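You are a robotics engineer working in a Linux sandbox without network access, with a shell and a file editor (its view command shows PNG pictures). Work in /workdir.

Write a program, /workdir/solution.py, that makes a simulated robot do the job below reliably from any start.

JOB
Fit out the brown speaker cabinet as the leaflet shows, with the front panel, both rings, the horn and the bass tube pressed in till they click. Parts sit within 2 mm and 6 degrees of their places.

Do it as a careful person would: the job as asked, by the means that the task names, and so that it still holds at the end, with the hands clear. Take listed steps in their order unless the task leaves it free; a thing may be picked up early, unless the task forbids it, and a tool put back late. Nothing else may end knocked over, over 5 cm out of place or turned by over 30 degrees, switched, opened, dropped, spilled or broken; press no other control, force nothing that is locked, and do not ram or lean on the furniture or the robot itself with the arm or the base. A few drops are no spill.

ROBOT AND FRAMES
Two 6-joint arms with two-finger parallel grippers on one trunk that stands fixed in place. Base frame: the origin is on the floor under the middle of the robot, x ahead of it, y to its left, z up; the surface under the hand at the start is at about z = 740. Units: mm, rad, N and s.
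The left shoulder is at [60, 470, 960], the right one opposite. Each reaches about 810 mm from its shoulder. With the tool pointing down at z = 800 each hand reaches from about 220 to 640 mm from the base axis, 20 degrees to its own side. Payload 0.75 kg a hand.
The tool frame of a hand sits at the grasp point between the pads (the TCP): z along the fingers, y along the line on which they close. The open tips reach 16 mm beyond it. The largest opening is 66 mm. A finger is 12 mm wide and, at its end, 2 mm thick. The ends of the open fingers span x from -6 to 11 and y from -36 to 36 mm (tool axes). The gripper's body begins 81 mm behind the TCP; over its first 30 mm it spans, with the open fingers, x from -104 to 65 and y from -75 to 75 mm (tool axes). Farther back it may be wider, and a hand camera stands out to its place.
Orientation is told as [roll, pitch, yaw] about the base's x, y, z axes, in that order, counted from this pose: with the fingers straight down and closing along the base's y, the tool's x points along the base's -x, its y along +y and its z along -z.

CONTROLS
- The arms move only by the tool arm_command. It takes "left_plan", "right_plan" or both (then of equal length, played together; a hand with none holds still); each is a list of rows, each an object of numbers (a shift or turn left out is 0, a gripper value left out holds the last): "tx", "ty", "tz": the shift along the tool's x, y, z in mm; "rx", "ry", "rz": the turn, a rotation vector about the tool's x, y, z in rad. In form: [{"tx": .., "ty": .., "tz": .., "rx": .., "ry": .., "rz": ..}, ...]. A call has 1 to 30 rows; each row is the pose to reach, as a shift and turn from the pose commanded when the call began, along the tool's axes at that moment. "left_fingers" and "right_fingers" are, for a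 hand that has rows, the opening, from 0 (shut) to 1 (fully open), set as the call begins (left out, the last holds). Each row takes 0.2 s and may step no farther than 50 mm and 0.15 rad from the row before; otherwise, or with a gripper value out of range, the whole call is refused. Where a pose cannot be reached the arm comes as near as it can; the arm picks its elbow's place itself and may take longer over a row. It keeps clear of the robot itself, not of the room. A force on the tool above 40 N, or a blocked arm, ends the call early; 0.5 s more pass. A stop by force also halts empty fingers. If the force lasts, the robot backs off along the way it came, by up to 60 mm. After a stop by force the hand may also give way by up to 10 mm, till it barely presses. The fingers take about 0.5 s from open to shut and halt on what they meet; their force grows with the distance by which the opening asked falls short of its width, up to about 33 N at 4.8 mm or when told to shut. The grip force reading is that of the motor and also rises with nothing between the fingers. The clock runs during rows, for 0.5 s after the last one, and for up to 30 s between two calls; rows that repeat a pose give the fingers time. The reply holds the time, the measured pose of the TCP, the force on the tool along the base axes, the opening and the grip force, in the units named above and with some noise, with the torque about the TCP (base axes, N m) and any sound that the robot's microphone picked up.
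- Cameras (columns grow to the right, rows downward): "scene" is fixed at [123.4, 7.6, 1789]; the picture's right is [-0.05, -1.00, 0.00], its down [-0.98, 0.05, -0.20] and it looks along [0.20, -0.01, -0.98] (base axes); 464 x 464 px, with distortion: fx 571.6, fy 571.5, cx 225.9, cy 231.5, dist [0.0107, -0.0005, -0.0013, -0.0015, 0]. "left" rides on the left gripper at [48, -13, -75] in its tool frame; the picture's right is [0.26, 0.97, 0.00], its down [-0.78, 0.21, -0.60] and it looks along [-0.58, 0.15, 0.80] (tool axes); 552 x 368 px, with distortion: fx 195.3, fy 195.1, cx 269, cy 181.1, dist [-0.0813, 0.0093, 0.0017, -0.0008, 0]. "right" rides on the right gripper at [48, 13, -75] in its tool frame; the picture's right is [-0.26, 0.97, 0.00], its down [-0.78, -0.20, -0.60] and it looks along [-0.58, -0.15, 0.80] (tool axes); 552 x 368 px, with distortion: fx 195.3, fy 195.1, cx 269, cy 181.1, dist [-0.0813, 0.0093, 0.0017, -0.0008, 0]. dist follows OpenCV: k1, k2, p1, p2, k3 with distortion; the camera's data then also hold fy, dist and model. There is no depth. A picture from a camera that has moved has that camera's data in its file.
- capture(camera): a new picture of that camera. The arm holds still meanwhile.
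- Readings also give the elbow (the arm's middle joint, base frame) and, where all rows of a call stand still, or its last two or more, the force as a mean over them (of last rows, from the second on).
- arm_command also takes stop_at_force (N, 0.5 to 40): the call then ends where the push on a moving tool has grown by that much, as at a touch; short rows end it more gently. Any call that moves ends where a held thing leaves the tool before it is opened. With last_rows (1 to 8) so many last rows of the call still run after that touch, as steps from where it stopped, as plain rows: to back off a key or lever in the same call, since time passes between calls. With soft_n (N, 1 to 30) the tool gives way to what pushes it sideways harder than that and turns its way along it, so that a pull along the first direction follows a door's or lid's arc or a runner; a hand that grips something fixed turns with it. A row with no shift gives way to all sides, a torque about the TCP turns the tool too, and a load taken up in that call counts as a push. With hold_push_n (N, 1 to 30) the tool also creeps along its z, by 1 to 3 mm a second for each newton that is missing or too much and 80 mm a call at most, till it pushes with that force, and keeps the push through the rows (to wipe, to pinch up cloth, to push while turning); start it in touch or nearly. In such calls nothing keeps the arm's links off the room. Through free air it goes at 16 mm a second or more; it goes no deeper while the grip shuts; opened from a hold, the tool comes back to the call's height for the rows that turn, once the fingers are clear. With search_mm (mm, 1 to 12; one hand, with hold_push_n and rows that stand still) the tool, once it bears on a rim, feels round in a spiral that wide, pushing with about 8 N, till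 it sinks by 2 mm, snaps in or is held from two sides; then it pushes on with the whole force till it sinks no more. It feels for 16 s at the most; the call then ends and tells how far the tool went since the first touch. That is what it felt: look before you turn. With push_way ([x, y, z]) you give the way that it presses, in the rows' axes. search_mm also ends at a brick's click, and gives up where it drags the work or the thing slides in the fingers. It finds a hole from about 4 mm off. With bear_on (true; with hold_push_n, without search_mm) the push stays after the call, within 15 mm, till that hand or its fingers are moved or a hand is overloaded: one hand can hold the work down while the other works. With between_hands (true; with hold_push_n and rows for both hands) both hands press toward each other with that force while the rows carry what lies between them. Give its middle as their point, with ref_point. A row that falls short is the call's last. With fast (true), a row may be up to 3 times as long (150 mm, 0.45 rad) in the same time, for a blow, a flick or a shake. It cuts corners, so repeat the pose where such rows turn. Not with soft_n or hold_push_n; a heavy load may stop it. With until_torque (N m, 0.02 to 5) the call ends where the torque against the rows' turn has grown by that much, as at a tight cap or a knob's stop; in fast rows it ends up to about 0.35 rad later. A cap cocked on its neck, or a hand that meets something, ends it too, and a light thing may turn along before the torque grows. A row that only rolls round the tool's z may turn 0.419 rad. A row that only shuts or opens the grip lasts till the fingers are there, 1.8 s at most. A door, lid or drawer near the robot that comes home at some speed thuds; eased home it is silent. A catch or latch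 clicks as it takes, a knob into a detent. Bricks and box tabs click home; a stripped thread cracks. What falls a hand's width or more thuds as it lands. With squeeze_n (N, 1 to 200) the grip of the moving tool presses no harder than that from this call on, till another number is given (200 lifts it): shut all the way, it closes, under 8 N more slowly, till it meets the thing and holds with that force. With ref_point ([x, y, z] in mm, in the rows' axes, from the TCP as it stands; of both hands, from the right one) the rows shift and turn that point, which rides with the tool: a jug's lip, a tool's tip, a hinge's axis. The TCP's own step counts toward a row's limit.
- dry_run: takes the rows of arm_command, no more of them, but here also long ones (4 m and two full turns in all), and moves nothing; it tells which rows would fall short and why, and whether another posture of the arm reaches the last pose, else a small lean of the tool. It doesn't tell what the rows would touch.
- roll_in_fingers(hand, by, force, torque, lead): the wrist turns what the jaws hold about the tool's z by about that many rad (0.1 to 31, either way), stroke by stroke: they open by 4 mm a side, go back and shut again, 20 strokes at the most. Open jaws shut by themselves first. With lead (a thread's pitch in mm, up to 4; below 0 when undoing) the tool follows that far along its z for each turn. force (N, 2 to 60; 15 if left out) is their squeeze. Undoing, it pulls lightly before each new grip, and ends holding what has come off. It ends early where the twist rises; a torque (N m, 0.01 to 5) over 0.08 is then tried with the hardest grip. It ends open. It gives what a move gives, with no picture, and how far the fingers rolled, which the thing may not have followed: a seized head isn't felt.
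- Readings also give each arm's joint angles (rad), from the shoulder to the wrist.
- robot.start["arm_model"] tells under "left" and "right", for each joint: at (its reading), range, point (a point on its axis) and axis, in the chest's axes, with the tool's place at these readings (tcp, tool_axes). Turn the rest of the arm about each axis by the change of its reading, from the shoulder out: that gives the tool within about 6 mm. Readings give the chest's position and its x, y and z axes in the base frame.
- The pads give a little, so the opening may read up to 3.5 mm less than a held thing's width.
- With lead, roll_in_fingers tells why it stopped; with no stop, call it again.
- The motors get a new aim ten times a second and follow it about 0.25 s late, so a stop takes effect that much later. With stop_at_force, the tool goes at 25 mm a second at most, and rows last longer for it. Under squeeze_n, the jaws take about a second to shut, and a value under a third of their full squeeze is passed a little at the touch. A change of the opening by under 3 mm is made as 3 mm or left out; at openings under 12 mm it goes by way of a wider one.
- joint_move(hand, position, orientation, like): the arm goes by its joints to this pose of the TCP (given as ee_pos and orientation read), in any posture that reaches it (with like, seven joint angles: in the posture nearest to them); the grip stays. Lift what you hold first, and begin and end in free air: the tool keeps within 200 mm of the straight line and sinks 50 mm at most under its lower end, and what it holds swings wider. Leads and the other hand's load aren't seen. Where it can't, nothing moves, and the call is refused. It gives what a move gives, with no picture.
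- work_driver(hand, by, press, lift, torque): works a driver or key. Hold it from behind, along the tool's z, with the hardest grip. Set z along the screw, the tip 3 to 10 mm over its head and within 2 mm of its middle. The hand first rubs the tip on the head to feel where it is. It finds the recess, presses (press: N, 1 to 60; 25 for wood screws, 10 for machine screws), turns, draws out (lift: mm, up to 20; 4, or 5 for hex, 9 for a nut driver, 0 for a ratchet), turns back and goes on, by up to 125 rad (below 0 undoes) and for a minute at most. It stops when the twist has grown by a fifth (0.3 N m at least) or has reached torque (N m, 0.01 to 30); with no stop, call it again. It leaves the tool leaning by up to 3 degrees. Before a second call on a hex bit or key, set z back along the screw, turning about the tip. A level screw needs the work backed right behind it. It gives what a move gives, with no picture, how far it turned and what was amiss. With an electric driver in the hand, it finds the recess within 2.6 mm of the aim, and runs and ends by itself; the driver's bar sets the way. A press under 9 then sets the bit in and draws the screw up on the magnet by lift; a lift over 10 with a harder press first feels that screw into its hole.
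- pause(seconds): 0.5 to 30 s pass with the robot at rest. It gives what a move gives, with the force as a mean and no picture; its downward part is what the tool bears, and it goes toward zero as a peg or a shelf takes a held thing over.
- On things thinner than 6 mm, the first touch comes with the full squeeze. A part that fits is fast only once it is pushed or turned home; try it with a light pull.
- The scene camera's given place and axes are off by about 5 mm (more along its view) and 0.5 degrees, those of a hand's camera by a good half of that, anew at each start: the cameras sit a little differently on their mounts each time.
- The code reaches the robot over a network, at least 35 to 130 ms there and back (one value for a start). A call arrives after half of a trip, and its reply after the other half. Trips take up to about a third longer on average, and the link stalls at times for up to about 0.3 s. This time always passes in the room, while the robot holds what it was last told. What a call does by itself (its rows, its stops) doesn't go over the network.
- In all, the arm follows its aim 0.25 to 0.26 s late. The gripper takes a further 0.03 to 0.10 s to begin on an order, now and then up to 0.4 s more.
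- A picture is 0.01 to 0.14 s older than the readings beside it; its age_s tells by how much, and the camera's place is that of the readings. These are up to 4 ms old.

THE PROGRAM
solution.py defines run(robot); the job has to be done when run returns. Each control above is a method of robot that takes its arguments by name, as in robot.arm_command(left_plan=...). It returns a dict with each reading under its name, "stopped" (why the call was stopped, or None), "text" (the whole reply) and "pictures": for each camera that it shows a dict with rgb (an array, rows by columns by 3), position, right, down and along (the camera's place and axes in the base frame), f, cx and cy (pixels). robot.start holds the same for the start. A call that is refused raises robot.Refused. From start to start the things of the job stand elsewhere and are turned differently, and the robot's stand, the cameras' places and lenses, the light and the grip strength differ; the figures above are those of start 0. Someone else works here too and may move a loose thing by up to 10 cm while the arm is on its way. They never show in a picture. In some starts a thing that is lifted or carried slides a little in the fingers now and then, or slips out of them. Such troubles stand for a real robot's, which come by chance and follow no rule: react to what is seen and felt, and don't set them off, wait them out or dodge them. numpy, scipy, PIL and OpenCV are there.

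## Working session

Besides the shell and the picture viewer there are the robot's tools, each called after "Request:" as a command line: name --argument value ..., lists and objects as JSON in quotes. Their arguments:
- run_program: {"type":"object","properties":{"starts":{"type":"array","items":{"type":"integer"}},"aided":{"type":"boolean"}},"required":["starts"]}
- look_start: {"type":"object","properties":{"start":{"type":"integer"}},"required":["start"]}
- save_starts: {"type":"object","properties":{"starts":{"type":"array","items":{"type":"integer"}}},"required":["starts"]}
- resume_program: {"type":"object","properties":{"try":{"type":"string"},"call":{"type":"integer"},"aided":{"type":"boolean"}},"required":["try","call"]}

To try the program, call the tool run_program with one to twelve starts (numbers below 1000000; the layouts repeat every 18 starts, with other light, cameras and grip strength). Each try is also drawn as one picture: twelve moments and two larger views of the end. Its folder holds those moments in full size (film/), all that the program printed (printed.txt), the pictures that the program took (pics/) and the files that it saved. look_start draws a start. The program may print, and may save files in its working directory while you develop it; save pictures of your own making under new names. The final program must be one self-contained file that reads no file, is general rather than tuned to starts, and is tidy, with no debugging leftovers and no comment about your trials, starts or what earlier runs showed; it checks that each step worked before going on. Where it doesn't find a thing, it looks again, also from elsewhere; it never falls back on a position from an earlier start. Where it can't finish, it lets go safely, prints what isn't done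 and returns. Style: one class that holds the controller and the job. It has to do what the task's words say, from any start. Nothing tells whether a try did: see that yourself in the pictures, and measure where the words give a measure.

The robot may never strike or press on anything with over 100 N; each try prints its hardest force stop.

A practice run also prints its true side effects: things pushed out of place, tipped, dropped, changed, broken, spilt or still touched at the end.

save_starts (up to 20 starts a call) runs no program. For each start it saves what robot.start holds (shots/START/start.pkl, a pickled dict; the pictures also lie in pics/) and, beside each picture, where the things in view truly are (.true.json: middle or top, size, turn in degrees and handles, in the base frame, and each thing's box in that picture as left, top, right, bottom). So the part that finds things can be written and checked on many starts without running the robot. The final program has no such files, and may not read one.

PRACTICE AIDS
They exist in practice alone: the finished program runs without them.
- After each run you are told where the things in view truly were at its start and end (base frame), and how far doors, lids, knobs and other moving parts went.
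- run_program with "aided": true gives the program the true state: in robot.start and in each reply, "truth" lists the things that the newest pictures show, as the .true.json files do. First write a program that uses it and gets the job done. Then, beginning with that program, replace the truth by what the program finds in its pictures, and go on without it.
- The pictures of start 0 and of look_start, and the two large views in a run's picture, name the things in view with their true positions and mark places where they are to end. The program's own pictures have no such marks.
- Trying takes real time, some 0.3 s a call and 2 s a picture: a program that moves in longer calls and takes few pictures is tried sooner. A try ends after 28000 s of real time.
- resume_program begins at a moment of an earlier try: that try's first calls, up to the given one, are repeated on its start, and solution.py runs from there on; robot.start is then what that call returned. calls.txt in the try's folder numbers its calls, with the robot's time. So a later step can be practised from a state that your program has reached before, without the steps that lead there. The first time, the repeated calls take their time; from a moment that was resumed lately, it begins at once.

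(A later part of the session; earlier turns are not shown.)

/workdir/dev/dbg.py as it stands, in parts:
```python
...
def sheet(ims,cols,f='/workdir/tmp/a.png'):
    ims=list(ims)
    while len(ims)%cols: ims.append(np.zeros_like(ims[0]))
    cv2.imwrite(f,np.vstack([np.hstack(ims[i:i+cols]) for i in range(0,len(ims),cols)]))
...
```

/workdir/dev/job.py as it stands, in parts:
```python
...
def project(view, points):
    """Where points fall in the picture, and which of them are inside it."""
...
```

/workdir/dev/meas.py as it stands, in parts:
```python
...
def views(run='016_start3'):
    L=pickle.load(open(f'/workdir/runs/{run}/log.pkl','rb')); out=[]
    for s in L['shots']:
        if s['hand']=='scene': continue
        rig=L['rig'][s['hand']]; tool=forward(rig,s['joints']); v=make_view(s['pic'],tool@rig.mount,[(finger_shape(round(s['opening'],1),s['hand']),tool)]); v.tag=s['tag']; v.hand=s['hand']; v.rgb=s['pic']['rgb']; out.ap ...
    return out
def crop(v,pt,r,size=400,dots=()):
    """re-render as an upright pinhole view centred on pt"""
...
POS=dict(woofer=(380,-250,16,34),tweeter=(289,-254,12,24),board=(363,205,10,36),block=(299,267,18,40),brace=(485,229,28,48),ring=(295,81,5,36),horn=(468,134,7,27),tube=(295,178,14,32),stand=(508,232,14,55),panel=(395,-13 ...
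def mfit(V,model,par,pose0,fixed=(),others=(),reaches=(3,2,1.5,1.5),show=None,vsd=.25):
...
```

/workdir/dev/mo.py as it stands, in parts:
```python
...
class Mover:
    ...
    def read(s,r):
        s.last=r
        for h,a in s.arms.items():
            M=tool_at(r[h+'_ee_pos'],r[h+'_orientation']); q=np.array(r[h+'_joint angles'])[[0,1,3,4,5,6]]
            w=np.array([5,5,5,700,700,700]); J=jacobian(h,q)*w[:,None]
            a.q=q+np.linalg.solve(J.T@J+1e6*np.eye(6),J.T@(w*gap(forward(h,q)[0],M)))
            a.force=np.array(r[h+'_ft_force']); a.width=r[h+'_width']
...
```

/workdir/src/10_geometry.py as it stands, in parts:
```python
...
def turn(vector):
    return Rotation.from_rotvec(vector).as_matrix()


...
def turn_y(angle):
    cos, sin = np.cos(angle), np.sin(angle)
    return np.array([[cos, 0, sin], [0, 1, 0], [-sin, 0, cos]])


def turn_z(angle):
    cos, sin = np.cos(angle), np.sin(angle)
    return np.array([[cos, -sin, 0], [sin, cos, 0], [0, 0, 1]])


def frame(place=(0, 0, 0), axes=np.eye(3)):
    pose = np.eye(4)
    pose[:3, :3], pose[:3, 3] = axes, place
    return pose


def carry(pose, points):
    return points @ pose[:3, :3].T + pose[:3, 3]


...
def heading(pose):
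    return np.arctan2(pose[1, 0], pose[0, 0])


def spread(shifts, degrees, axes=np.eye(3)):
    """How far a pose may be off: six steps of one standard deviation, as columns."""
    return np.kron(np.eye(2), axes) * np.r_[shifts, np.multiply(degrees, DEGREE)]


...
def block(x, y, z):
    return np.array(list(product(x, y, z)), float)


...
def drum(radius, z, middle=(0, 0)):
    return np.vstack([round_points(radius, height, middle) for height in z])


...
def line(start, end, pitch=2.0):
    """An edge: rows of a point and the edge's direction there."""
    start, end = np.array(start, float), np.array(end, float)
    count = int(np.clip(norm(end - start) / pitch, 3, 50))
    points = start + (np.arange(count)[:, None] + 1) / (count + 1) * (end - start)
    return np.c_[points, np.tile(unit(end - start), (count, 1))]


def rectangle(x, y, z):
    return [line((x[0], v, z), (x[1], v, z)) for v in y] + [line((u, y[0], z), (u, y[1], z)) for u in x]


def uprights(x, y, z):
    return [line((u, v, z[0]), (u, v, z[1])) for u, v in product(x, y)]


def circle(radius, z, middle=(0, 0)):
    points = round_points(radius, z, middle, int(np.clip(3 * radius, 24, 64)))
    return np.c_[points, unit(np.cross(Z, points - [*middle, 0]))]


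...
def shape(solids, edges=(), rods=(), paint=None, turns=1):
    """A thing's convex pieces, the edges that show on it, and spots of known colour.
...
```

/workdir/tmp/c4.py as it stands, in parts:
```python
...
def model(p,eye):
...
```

View /workdir/tmp/a.png

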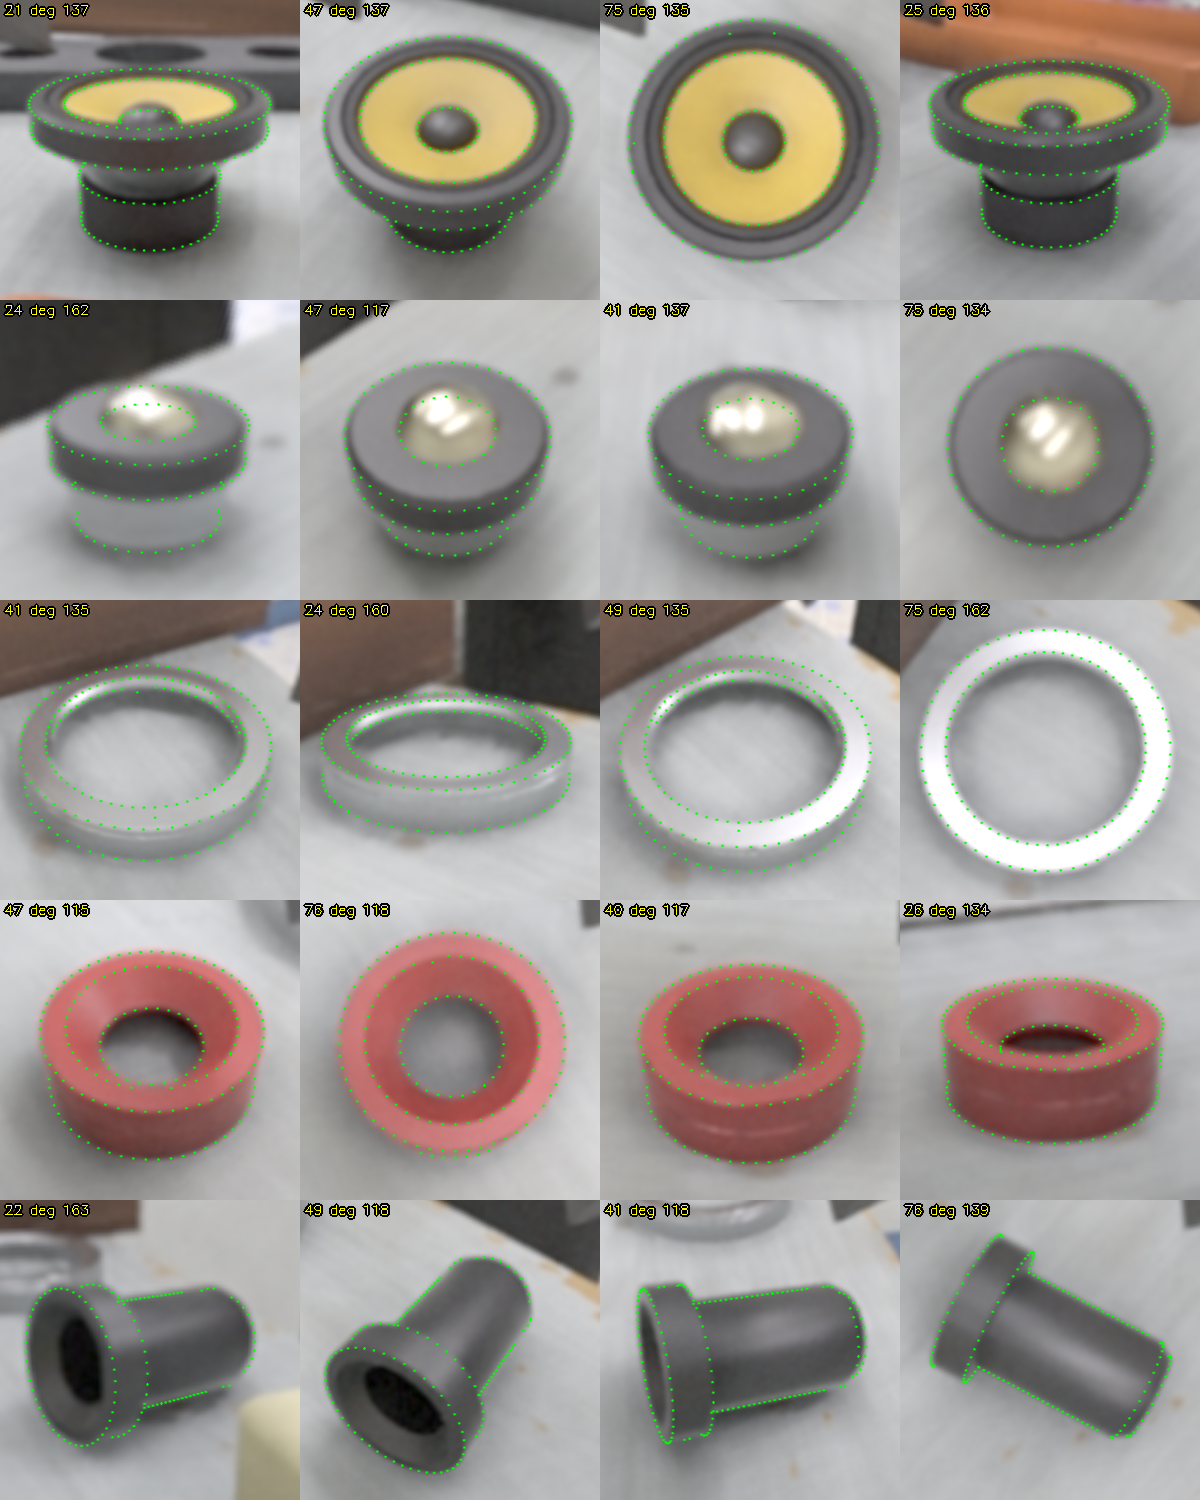

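```bash
cd /workdir; cat > tmp/p2.py <<'E'
import sys; sys.path.insert(0,'/workdir/dev')
from meas import *
V=views(); ims=[]
def go(n,model,par,yaws,fixed=('Z','RX','RY'),pick=(0,2,4,7),tags=None,z0=0,others=(),pos=None,**kw):
    x,y,z,r=pos or POS[n]; W=[v for v in V if v.tag in(tags or[n])]; print(n); form=shape(*model(Record(**par)))
    P=max((frame([x,y,739.4+z0],turn_z(a*DEGREE)) for a in yaws),key=lambda P:sum(getattr(fit(v,form,P,spread([1,1,.5],[.3,.3,1]),others),'on_edge',0) for v in W))
    par,P,dots=mfit(W,model,par,P,fixed,others,**kw); print('   yaw',heading(P)/DEGREE,P[:3,3])
    ims.extend(crop(W[i],np.array([x,y,740.+z]),r,400,[dots[i]]) for i in pick); return par,P
def box_edges(x,y,z): return rectangle(x,y,z[1])+rectangle(x,y,z[0])+uprights(x,y,z)
def board(p):
    F=frame([p.cx,0,p.cz],turn(np.pi/2*X)); cap=carry(F,drum(p.cr,(-p.cl,p.cl)))
    ends=[np.c_[carry(F,c[:,:3]),c[:,3:]@F[:3,:3].T] for c in(circle(p.cr,p.cl),circle(p.cr,-p.cl))]
    return [block((-p.a,p.a),(-p.b,p.b),(0,p.t)),drum(p.R,(0,p.H),(p.x,0)),cap],rectangle((-p.a,p.a),(-p.b,p.b),p.t)+[circle(p.R,p.H,(p.x,0)),circle(p.R,p.zb,(p.x,0))]+ends,[rod(p.r,(3,p.H-2),(p.x,0)),(np.array([p.cx,-p.cl,p.cz]),np.array([p.cx,p.cl,p.cz]),p.cr)]
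go('board',board,dict(a=23,b=18,t=2,R=11,r=10.7,H=22,x=7,zb=2,cx=-14,cz=7,cr=5,cl=14),(-172+90,-172-90),reaches=(4,3,2,1.5,1.5))
def foam(p): return [block((-p.a,p.a),(-p.b,p.b),(0,p.H))],box_edges((-p.a,p.a),(-p.b,p.b),(p.z0,p.H)),[]
go('block',foam,dict(a=18.5,b=23.5,H=35,z0=.5),(-96+90,-96))
def ring_x(r,z,x):
    c=circle(r,0); return np.c_[np.full(len(c),x),c[:,0],c[:,1]+z,0*c[:,0],c[:,3],c[:,4]]
def brace(p):
    sol=[block((-p.t,p.t),y,(0,p.H)) for y in((-p.b,-p.r),(p.r,p.b))]+[block((-p.t,p.t),(-p.b,p.b),z) for z in((0,p.zc-p.r),(p.zc+p.r,p.H))]
    return sol,rectangle((-p.t,p.t),(-p.b,p.b),p.H)+uprights((-p.t,p.t),(-p.b,p.b),(0,p.H))+[ring_x(p.r,p.zc,x) for x in(-p.t,p.t)],[]
def stand(p):
    sol=[block((-p.a,p.a),(-p.b,p.b),(0,p.t))]; E=box_edges((-p.a,p.a),(-p.b,p.b),(p.z0,p.t))
    for c in(-24,24):
        for s in(1,-1): sol.append(block((c+s*p.i,c+s*p.o),(-p.b2,p.b2),(0,p.H))); E+=rectangle((c+s*p.i,c+s*p.o),(-p.b2,p.b2),p.H)
    return sol,E,[]
B=shape([block((-3,3),(-29.5,29.5),(0,47))]); 
par,S=go('stand',stand,dict(a=38,b=24,t=5,z0=.5,i=3.6,o=6.5,b2=24,H=16),(8,),tags=('stand','brace'),others=[(B,frame([*c,745],turn_z(8*DEGREE))) for c in((485,229),(532,236))],pick=(0,1,9,13))
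ST=shape(*stand(Record(**par)))
par,P=go('brace',brace,dict(t=3,b=29.5,H=47,r=10,zc=26),(8,),fixed=('Z',),z0=5,tags=('stand','brace'),others=[(ST,S),(B,frame([532,236,745],turn_z(8*DEGREE)))],reaches=(4,3,2,1.5,1.5)); print(inv(S)@P)
def panel(p):
    H=[(p.u0,p.r0),(p.u1,p.r1),(p.u2,p.r2),(p.u3,p.r3)]
    return [block((-p.a,p.a),(-p.b,p.b),(0,p.H))],box_edges((-p.a,p.a),(-p.b,p.b),(p.z0,p.H))+[circle(r,p.Hh,(u,0)) for u,r in H],[]
go('panel',panel,dict(a=107.5,b=29.5,H=16,Hh=16,z0=.5,u0=-86,r0=12,u1=-37,r1=21,u2=16,r2=13,u3=69,r3=21),(12,),reaches=(6,4,3,2,1.5,1.5),pick=(0,3,5,8))
sheet(ims,4)
E
python3 tmp/p2.py
```

```text
board
X=-0.32, Y=-0.76, RZ=-0.06, a=23.20, b=18.27, t=0.73, R=11.86, r=10.70±2.2, H=21.93, x=8.03, zb=2.27, cx=-14.00, cz=7.26, cr=5.04, cl=12.91 | view rms 0.08
   0:160/0.14 1:139/0.16 2:130/0.12 3:73/0.26 4:268/0.23 5:112/0.15 6:153/0.42 7:144/0.51 10:119/0.23 11:134/0.11
   yaw -82.05574438828302 [362.68 204.24 739.4 ]
block
X=-0.50, Y=-1.17, RZ=0.77, a=18.49, b=23.55, H=34.65, z0=1.18 | view rms 0.11
   0:127/0.15 1:140/0.22 2:180/0.15 3:182/0.23 4:18/0.17 5:73/0.30 6:69/0.16 7:46/0.47 8:30/0.18 9:61/0.51 10:34/0.50 11:32/0.30
   yaw -5.225649064654883 [298.5  265.83 739.4 ]
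stand
X=-0.54, Y=0.14, RZ=0.69, a=37.88, b=24.10, t=4.48, z0=0.67, i=3.69, o=5.01, b2=23.80, H=15.48 | view rms 0.12
   0:173/0.21 1:201/0.23 2:308/0.27 3:44/0.06 4:73/0.06 5:90/0.12 6:217/0.08 8:10/1.51 9:10/0.88 11:7/0.86 16:27/0.26 17:38/0.18 18:265/0.21 19:161/0.16 24:19/0.19 25:26/0.28 26:160/0.69 27:76/0.27
   yaw 8.68834848391538 [507.46 232.14 739.4 ]
brace
X=-1.19, Y=-0.44, RX=-0.16, RY=-0.02, RZ=0.60, t=2.95, b=29.13, H=46.75, r=11.20, zc=23.33 | view rms 0.14
   0:40/0.69 1:36/0.96 2:433/0.13 3:410/0.19 4:240/0.13 5:296/0.19 6:132/0.13 7:139/0.16 8:408/0.21 9:160/0.22
   yaw 8.602604926421625 [483.81 228.56 744.4 ]
[[  1.     0.    -0.   -23.92]
 [ -0.     1.     0.     0.03]
 [  0.    -0.     1.     5.  ]
 [  0.     0.     0.     1.  ]]
panel
X=0.12, Y=-0.79, RZ=0.10, a=107.42, b=29.56, H=15.62, Hh=15.66, z0=-0.18, u0=-85.92, r0=12.22, u1=-36.92, r1=22.38, u2=14.02, r2=13.37, u3=64.99, r3=22.35 | view rms 0.25
   0:296/0.12 1:281/0.13 2:135/0.13 3:167/0.12 4:167/0.09 5:60/0.31 6:28/0.10 7:4/1.05 8:20/1.39 9:3/1.06 10:9/1.24 11:7/1.50 12:173/0.17 13:388/0.15 14:297/0.17 15:426/0.15
   yaw 12.095858078944108 [ 395.12 -135.79  739.4 ]
```

View /workdir/tmp/a.png

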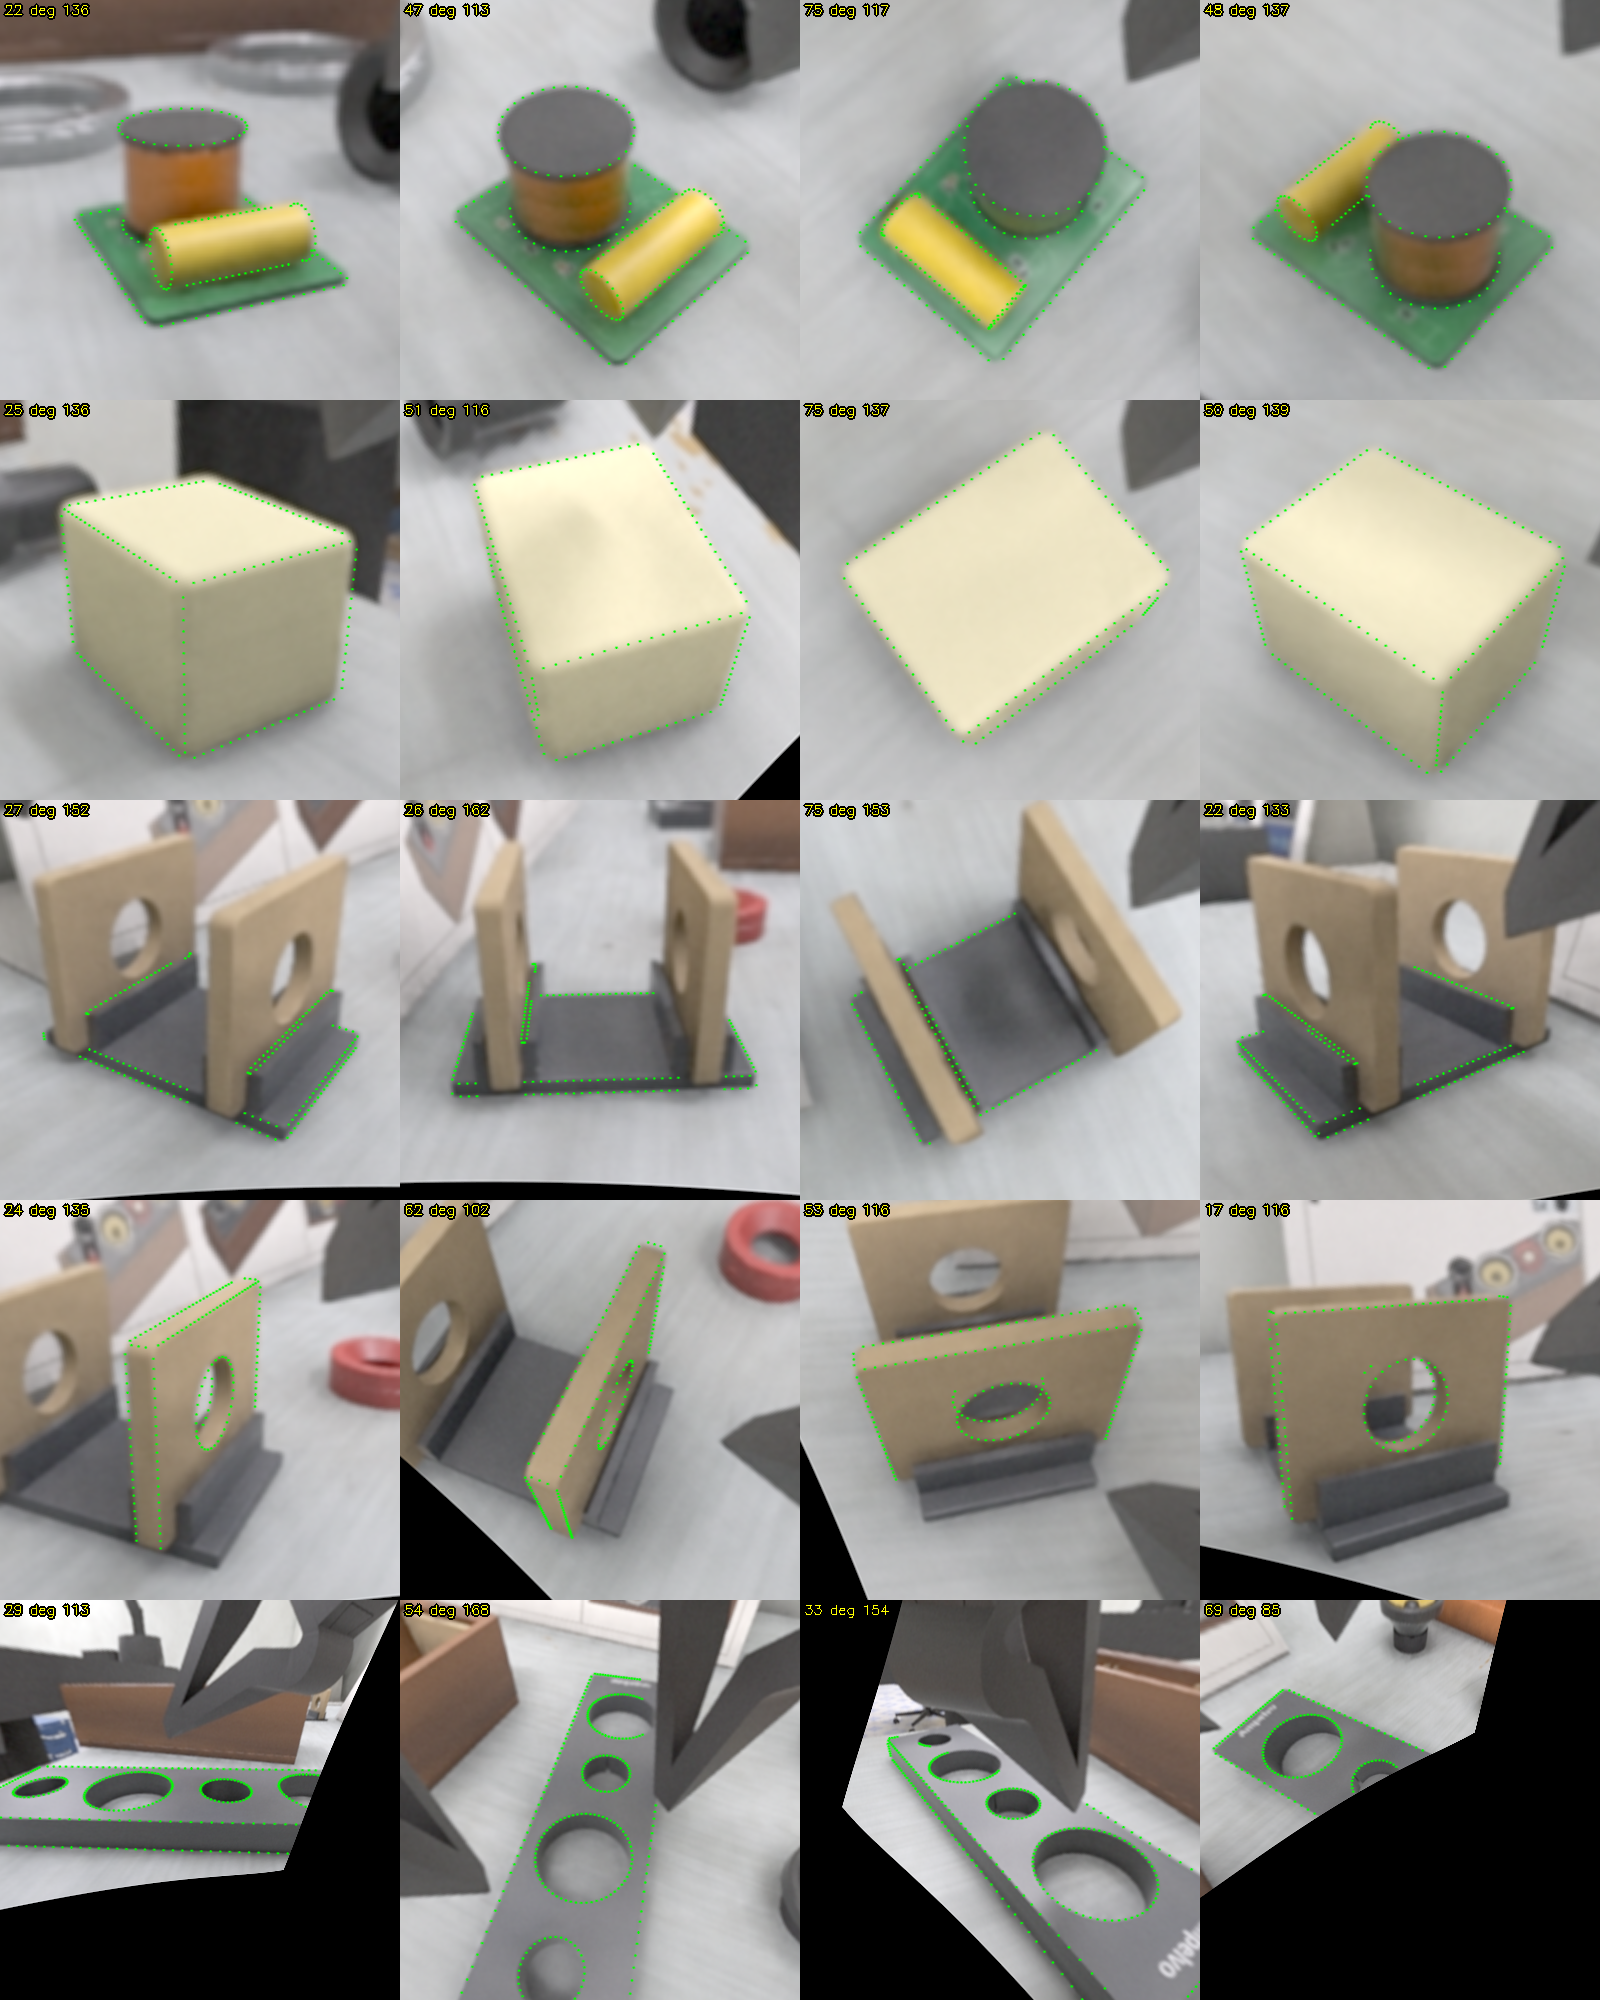

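```bash
cd /workdir; cat > tmp/p3.py <<'E'
import sys; sys.path.insert(0,'/workdir/dev')
from meas import *
V=views(); 
def sheetm(p):
    A=turn_y(p.lean*DEGREE); q=lambda y,s:A@[0,y,s]
    E=[line(q(-p.w,p.s0),q(p.w,p.s0),6),line(q(-p.w,p.L),q(p.w,p.L),6)]+[line(q(y,0),q(y,p.L),6) for y in(-p.w,p.w)]
    return [block((1,3),(-p.w,p.w),(0,p.L))@A.T],E,[]
others=[(FORMS['cabinet'],frame([343,0,740],turn_z(-.017)))]
W=[v for v in V[6:] if project(v,np.array([[600,30,800.]]))[1][0]][::2]; print(len(W))
par,P,dots=mfit(W,sheetm,dict(lean=23,w=210,L=316,s0=1.),frame([568,30,739.4]),('Z','RX','RY'),others,reaches=(10,6,4,3,2,1.5))
A=P@frame(axes=turn_y(par['lean']*DEGREE)); ims=[]
ys,ss=np.meshgrid(np.arange(230,-230,-.5),np.arange(335,-15,-.5)); G=carry(A,np.dstack([0*ys,ys,ss]))
acc=[]
for v in W:
    px,ins=project(v,G); im=cv2.remap(v.image,px.astype(np.float32),None,cv2.INTER_CUBIC); im[~ins|(im.max(2)<45)]=np.nan
    if norm(v.camera[:3,3]-[600,30,850])<420: acc.append(im)
im=np.nan_to_num(np.nanmedian(acc,0))[:,:,::-1].clip(0,255).astype(np.uint8).copy()
for s in range(0,330,20): cv2.putText(im,'-%d'%s,(0,(335-s)*2+3),0,.35,(0,0,255))
for y in range(-200,210,20): cv2.putText(im,'|%d'%y,((230-y)*2-1,695),0,.33,(0,0,255))
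cv2.imwrite('tmp/a.png',im)
E
python3 tmp/p3.py 2>&1 | grep -v -i warn
```

```text
29
X=-1.51, Y=0.89, RZ=0.22, lean=16.17, w=210.24, L=282.46±0.4, s0=5.22 | view rms 0.06
   0:669/0.30 1:157/0.69 2:377/0.18 3:281/0.20
```

View /workdir/tmp/a.png

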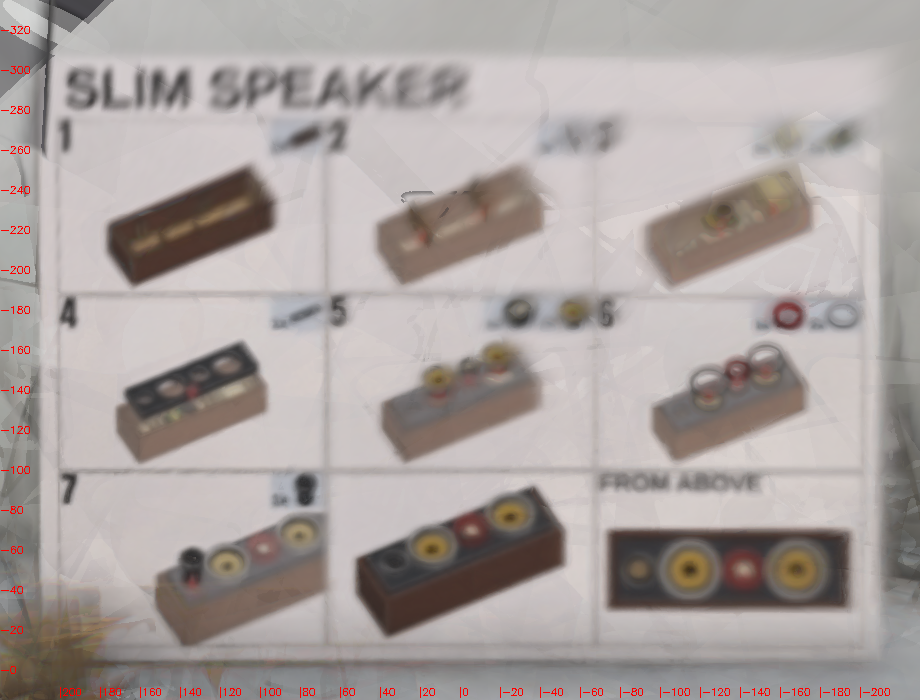

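```bash
cd /workdir; python3 - <<'E'
s=open('tmp/p3.py').read()
s=s.replace("    return [block","    E+=[line(q(p.y0,a),q(p.y1,a),3) for a in(p.a0,p.a1)]+[line(q(y,p.a0),q(y,p.a1),3) for y in(p.y0,p.y1)]\n    return [block")
s=s.replace("dict(lean=23,w=210,L=316,s0=1.),frame([568,30,739.4])","dict(lean=15,w=210,L=304,s0=5.,y0=-74,y1=-195,a0=31,a1=70),frame([567,31,739.4])").replace("(10,6,4,3,2,1.5)","(5,4,3,2,1.5)")
s=s.replace("<420","<340")
open('tmp/p3.py','w').write(s)
E
python3 tmp/p3.py 2>&1 | grep -v -i warn
```

```text
29
X=-0.58, Y=-0.01, RZ=0.23, lean=16.04, w=210.21, L=305.99±0.3, s0=5.21, y0=-73.62, y1=-194.81, a0=30.41, a1=70.17 | view rms 0.14
   0:669/0.23 1:164/0.17 2:390/0.16 3:288/0.22 4:625/0.28 5:533/0.25 6:204/0.13 7:150/0.13
```

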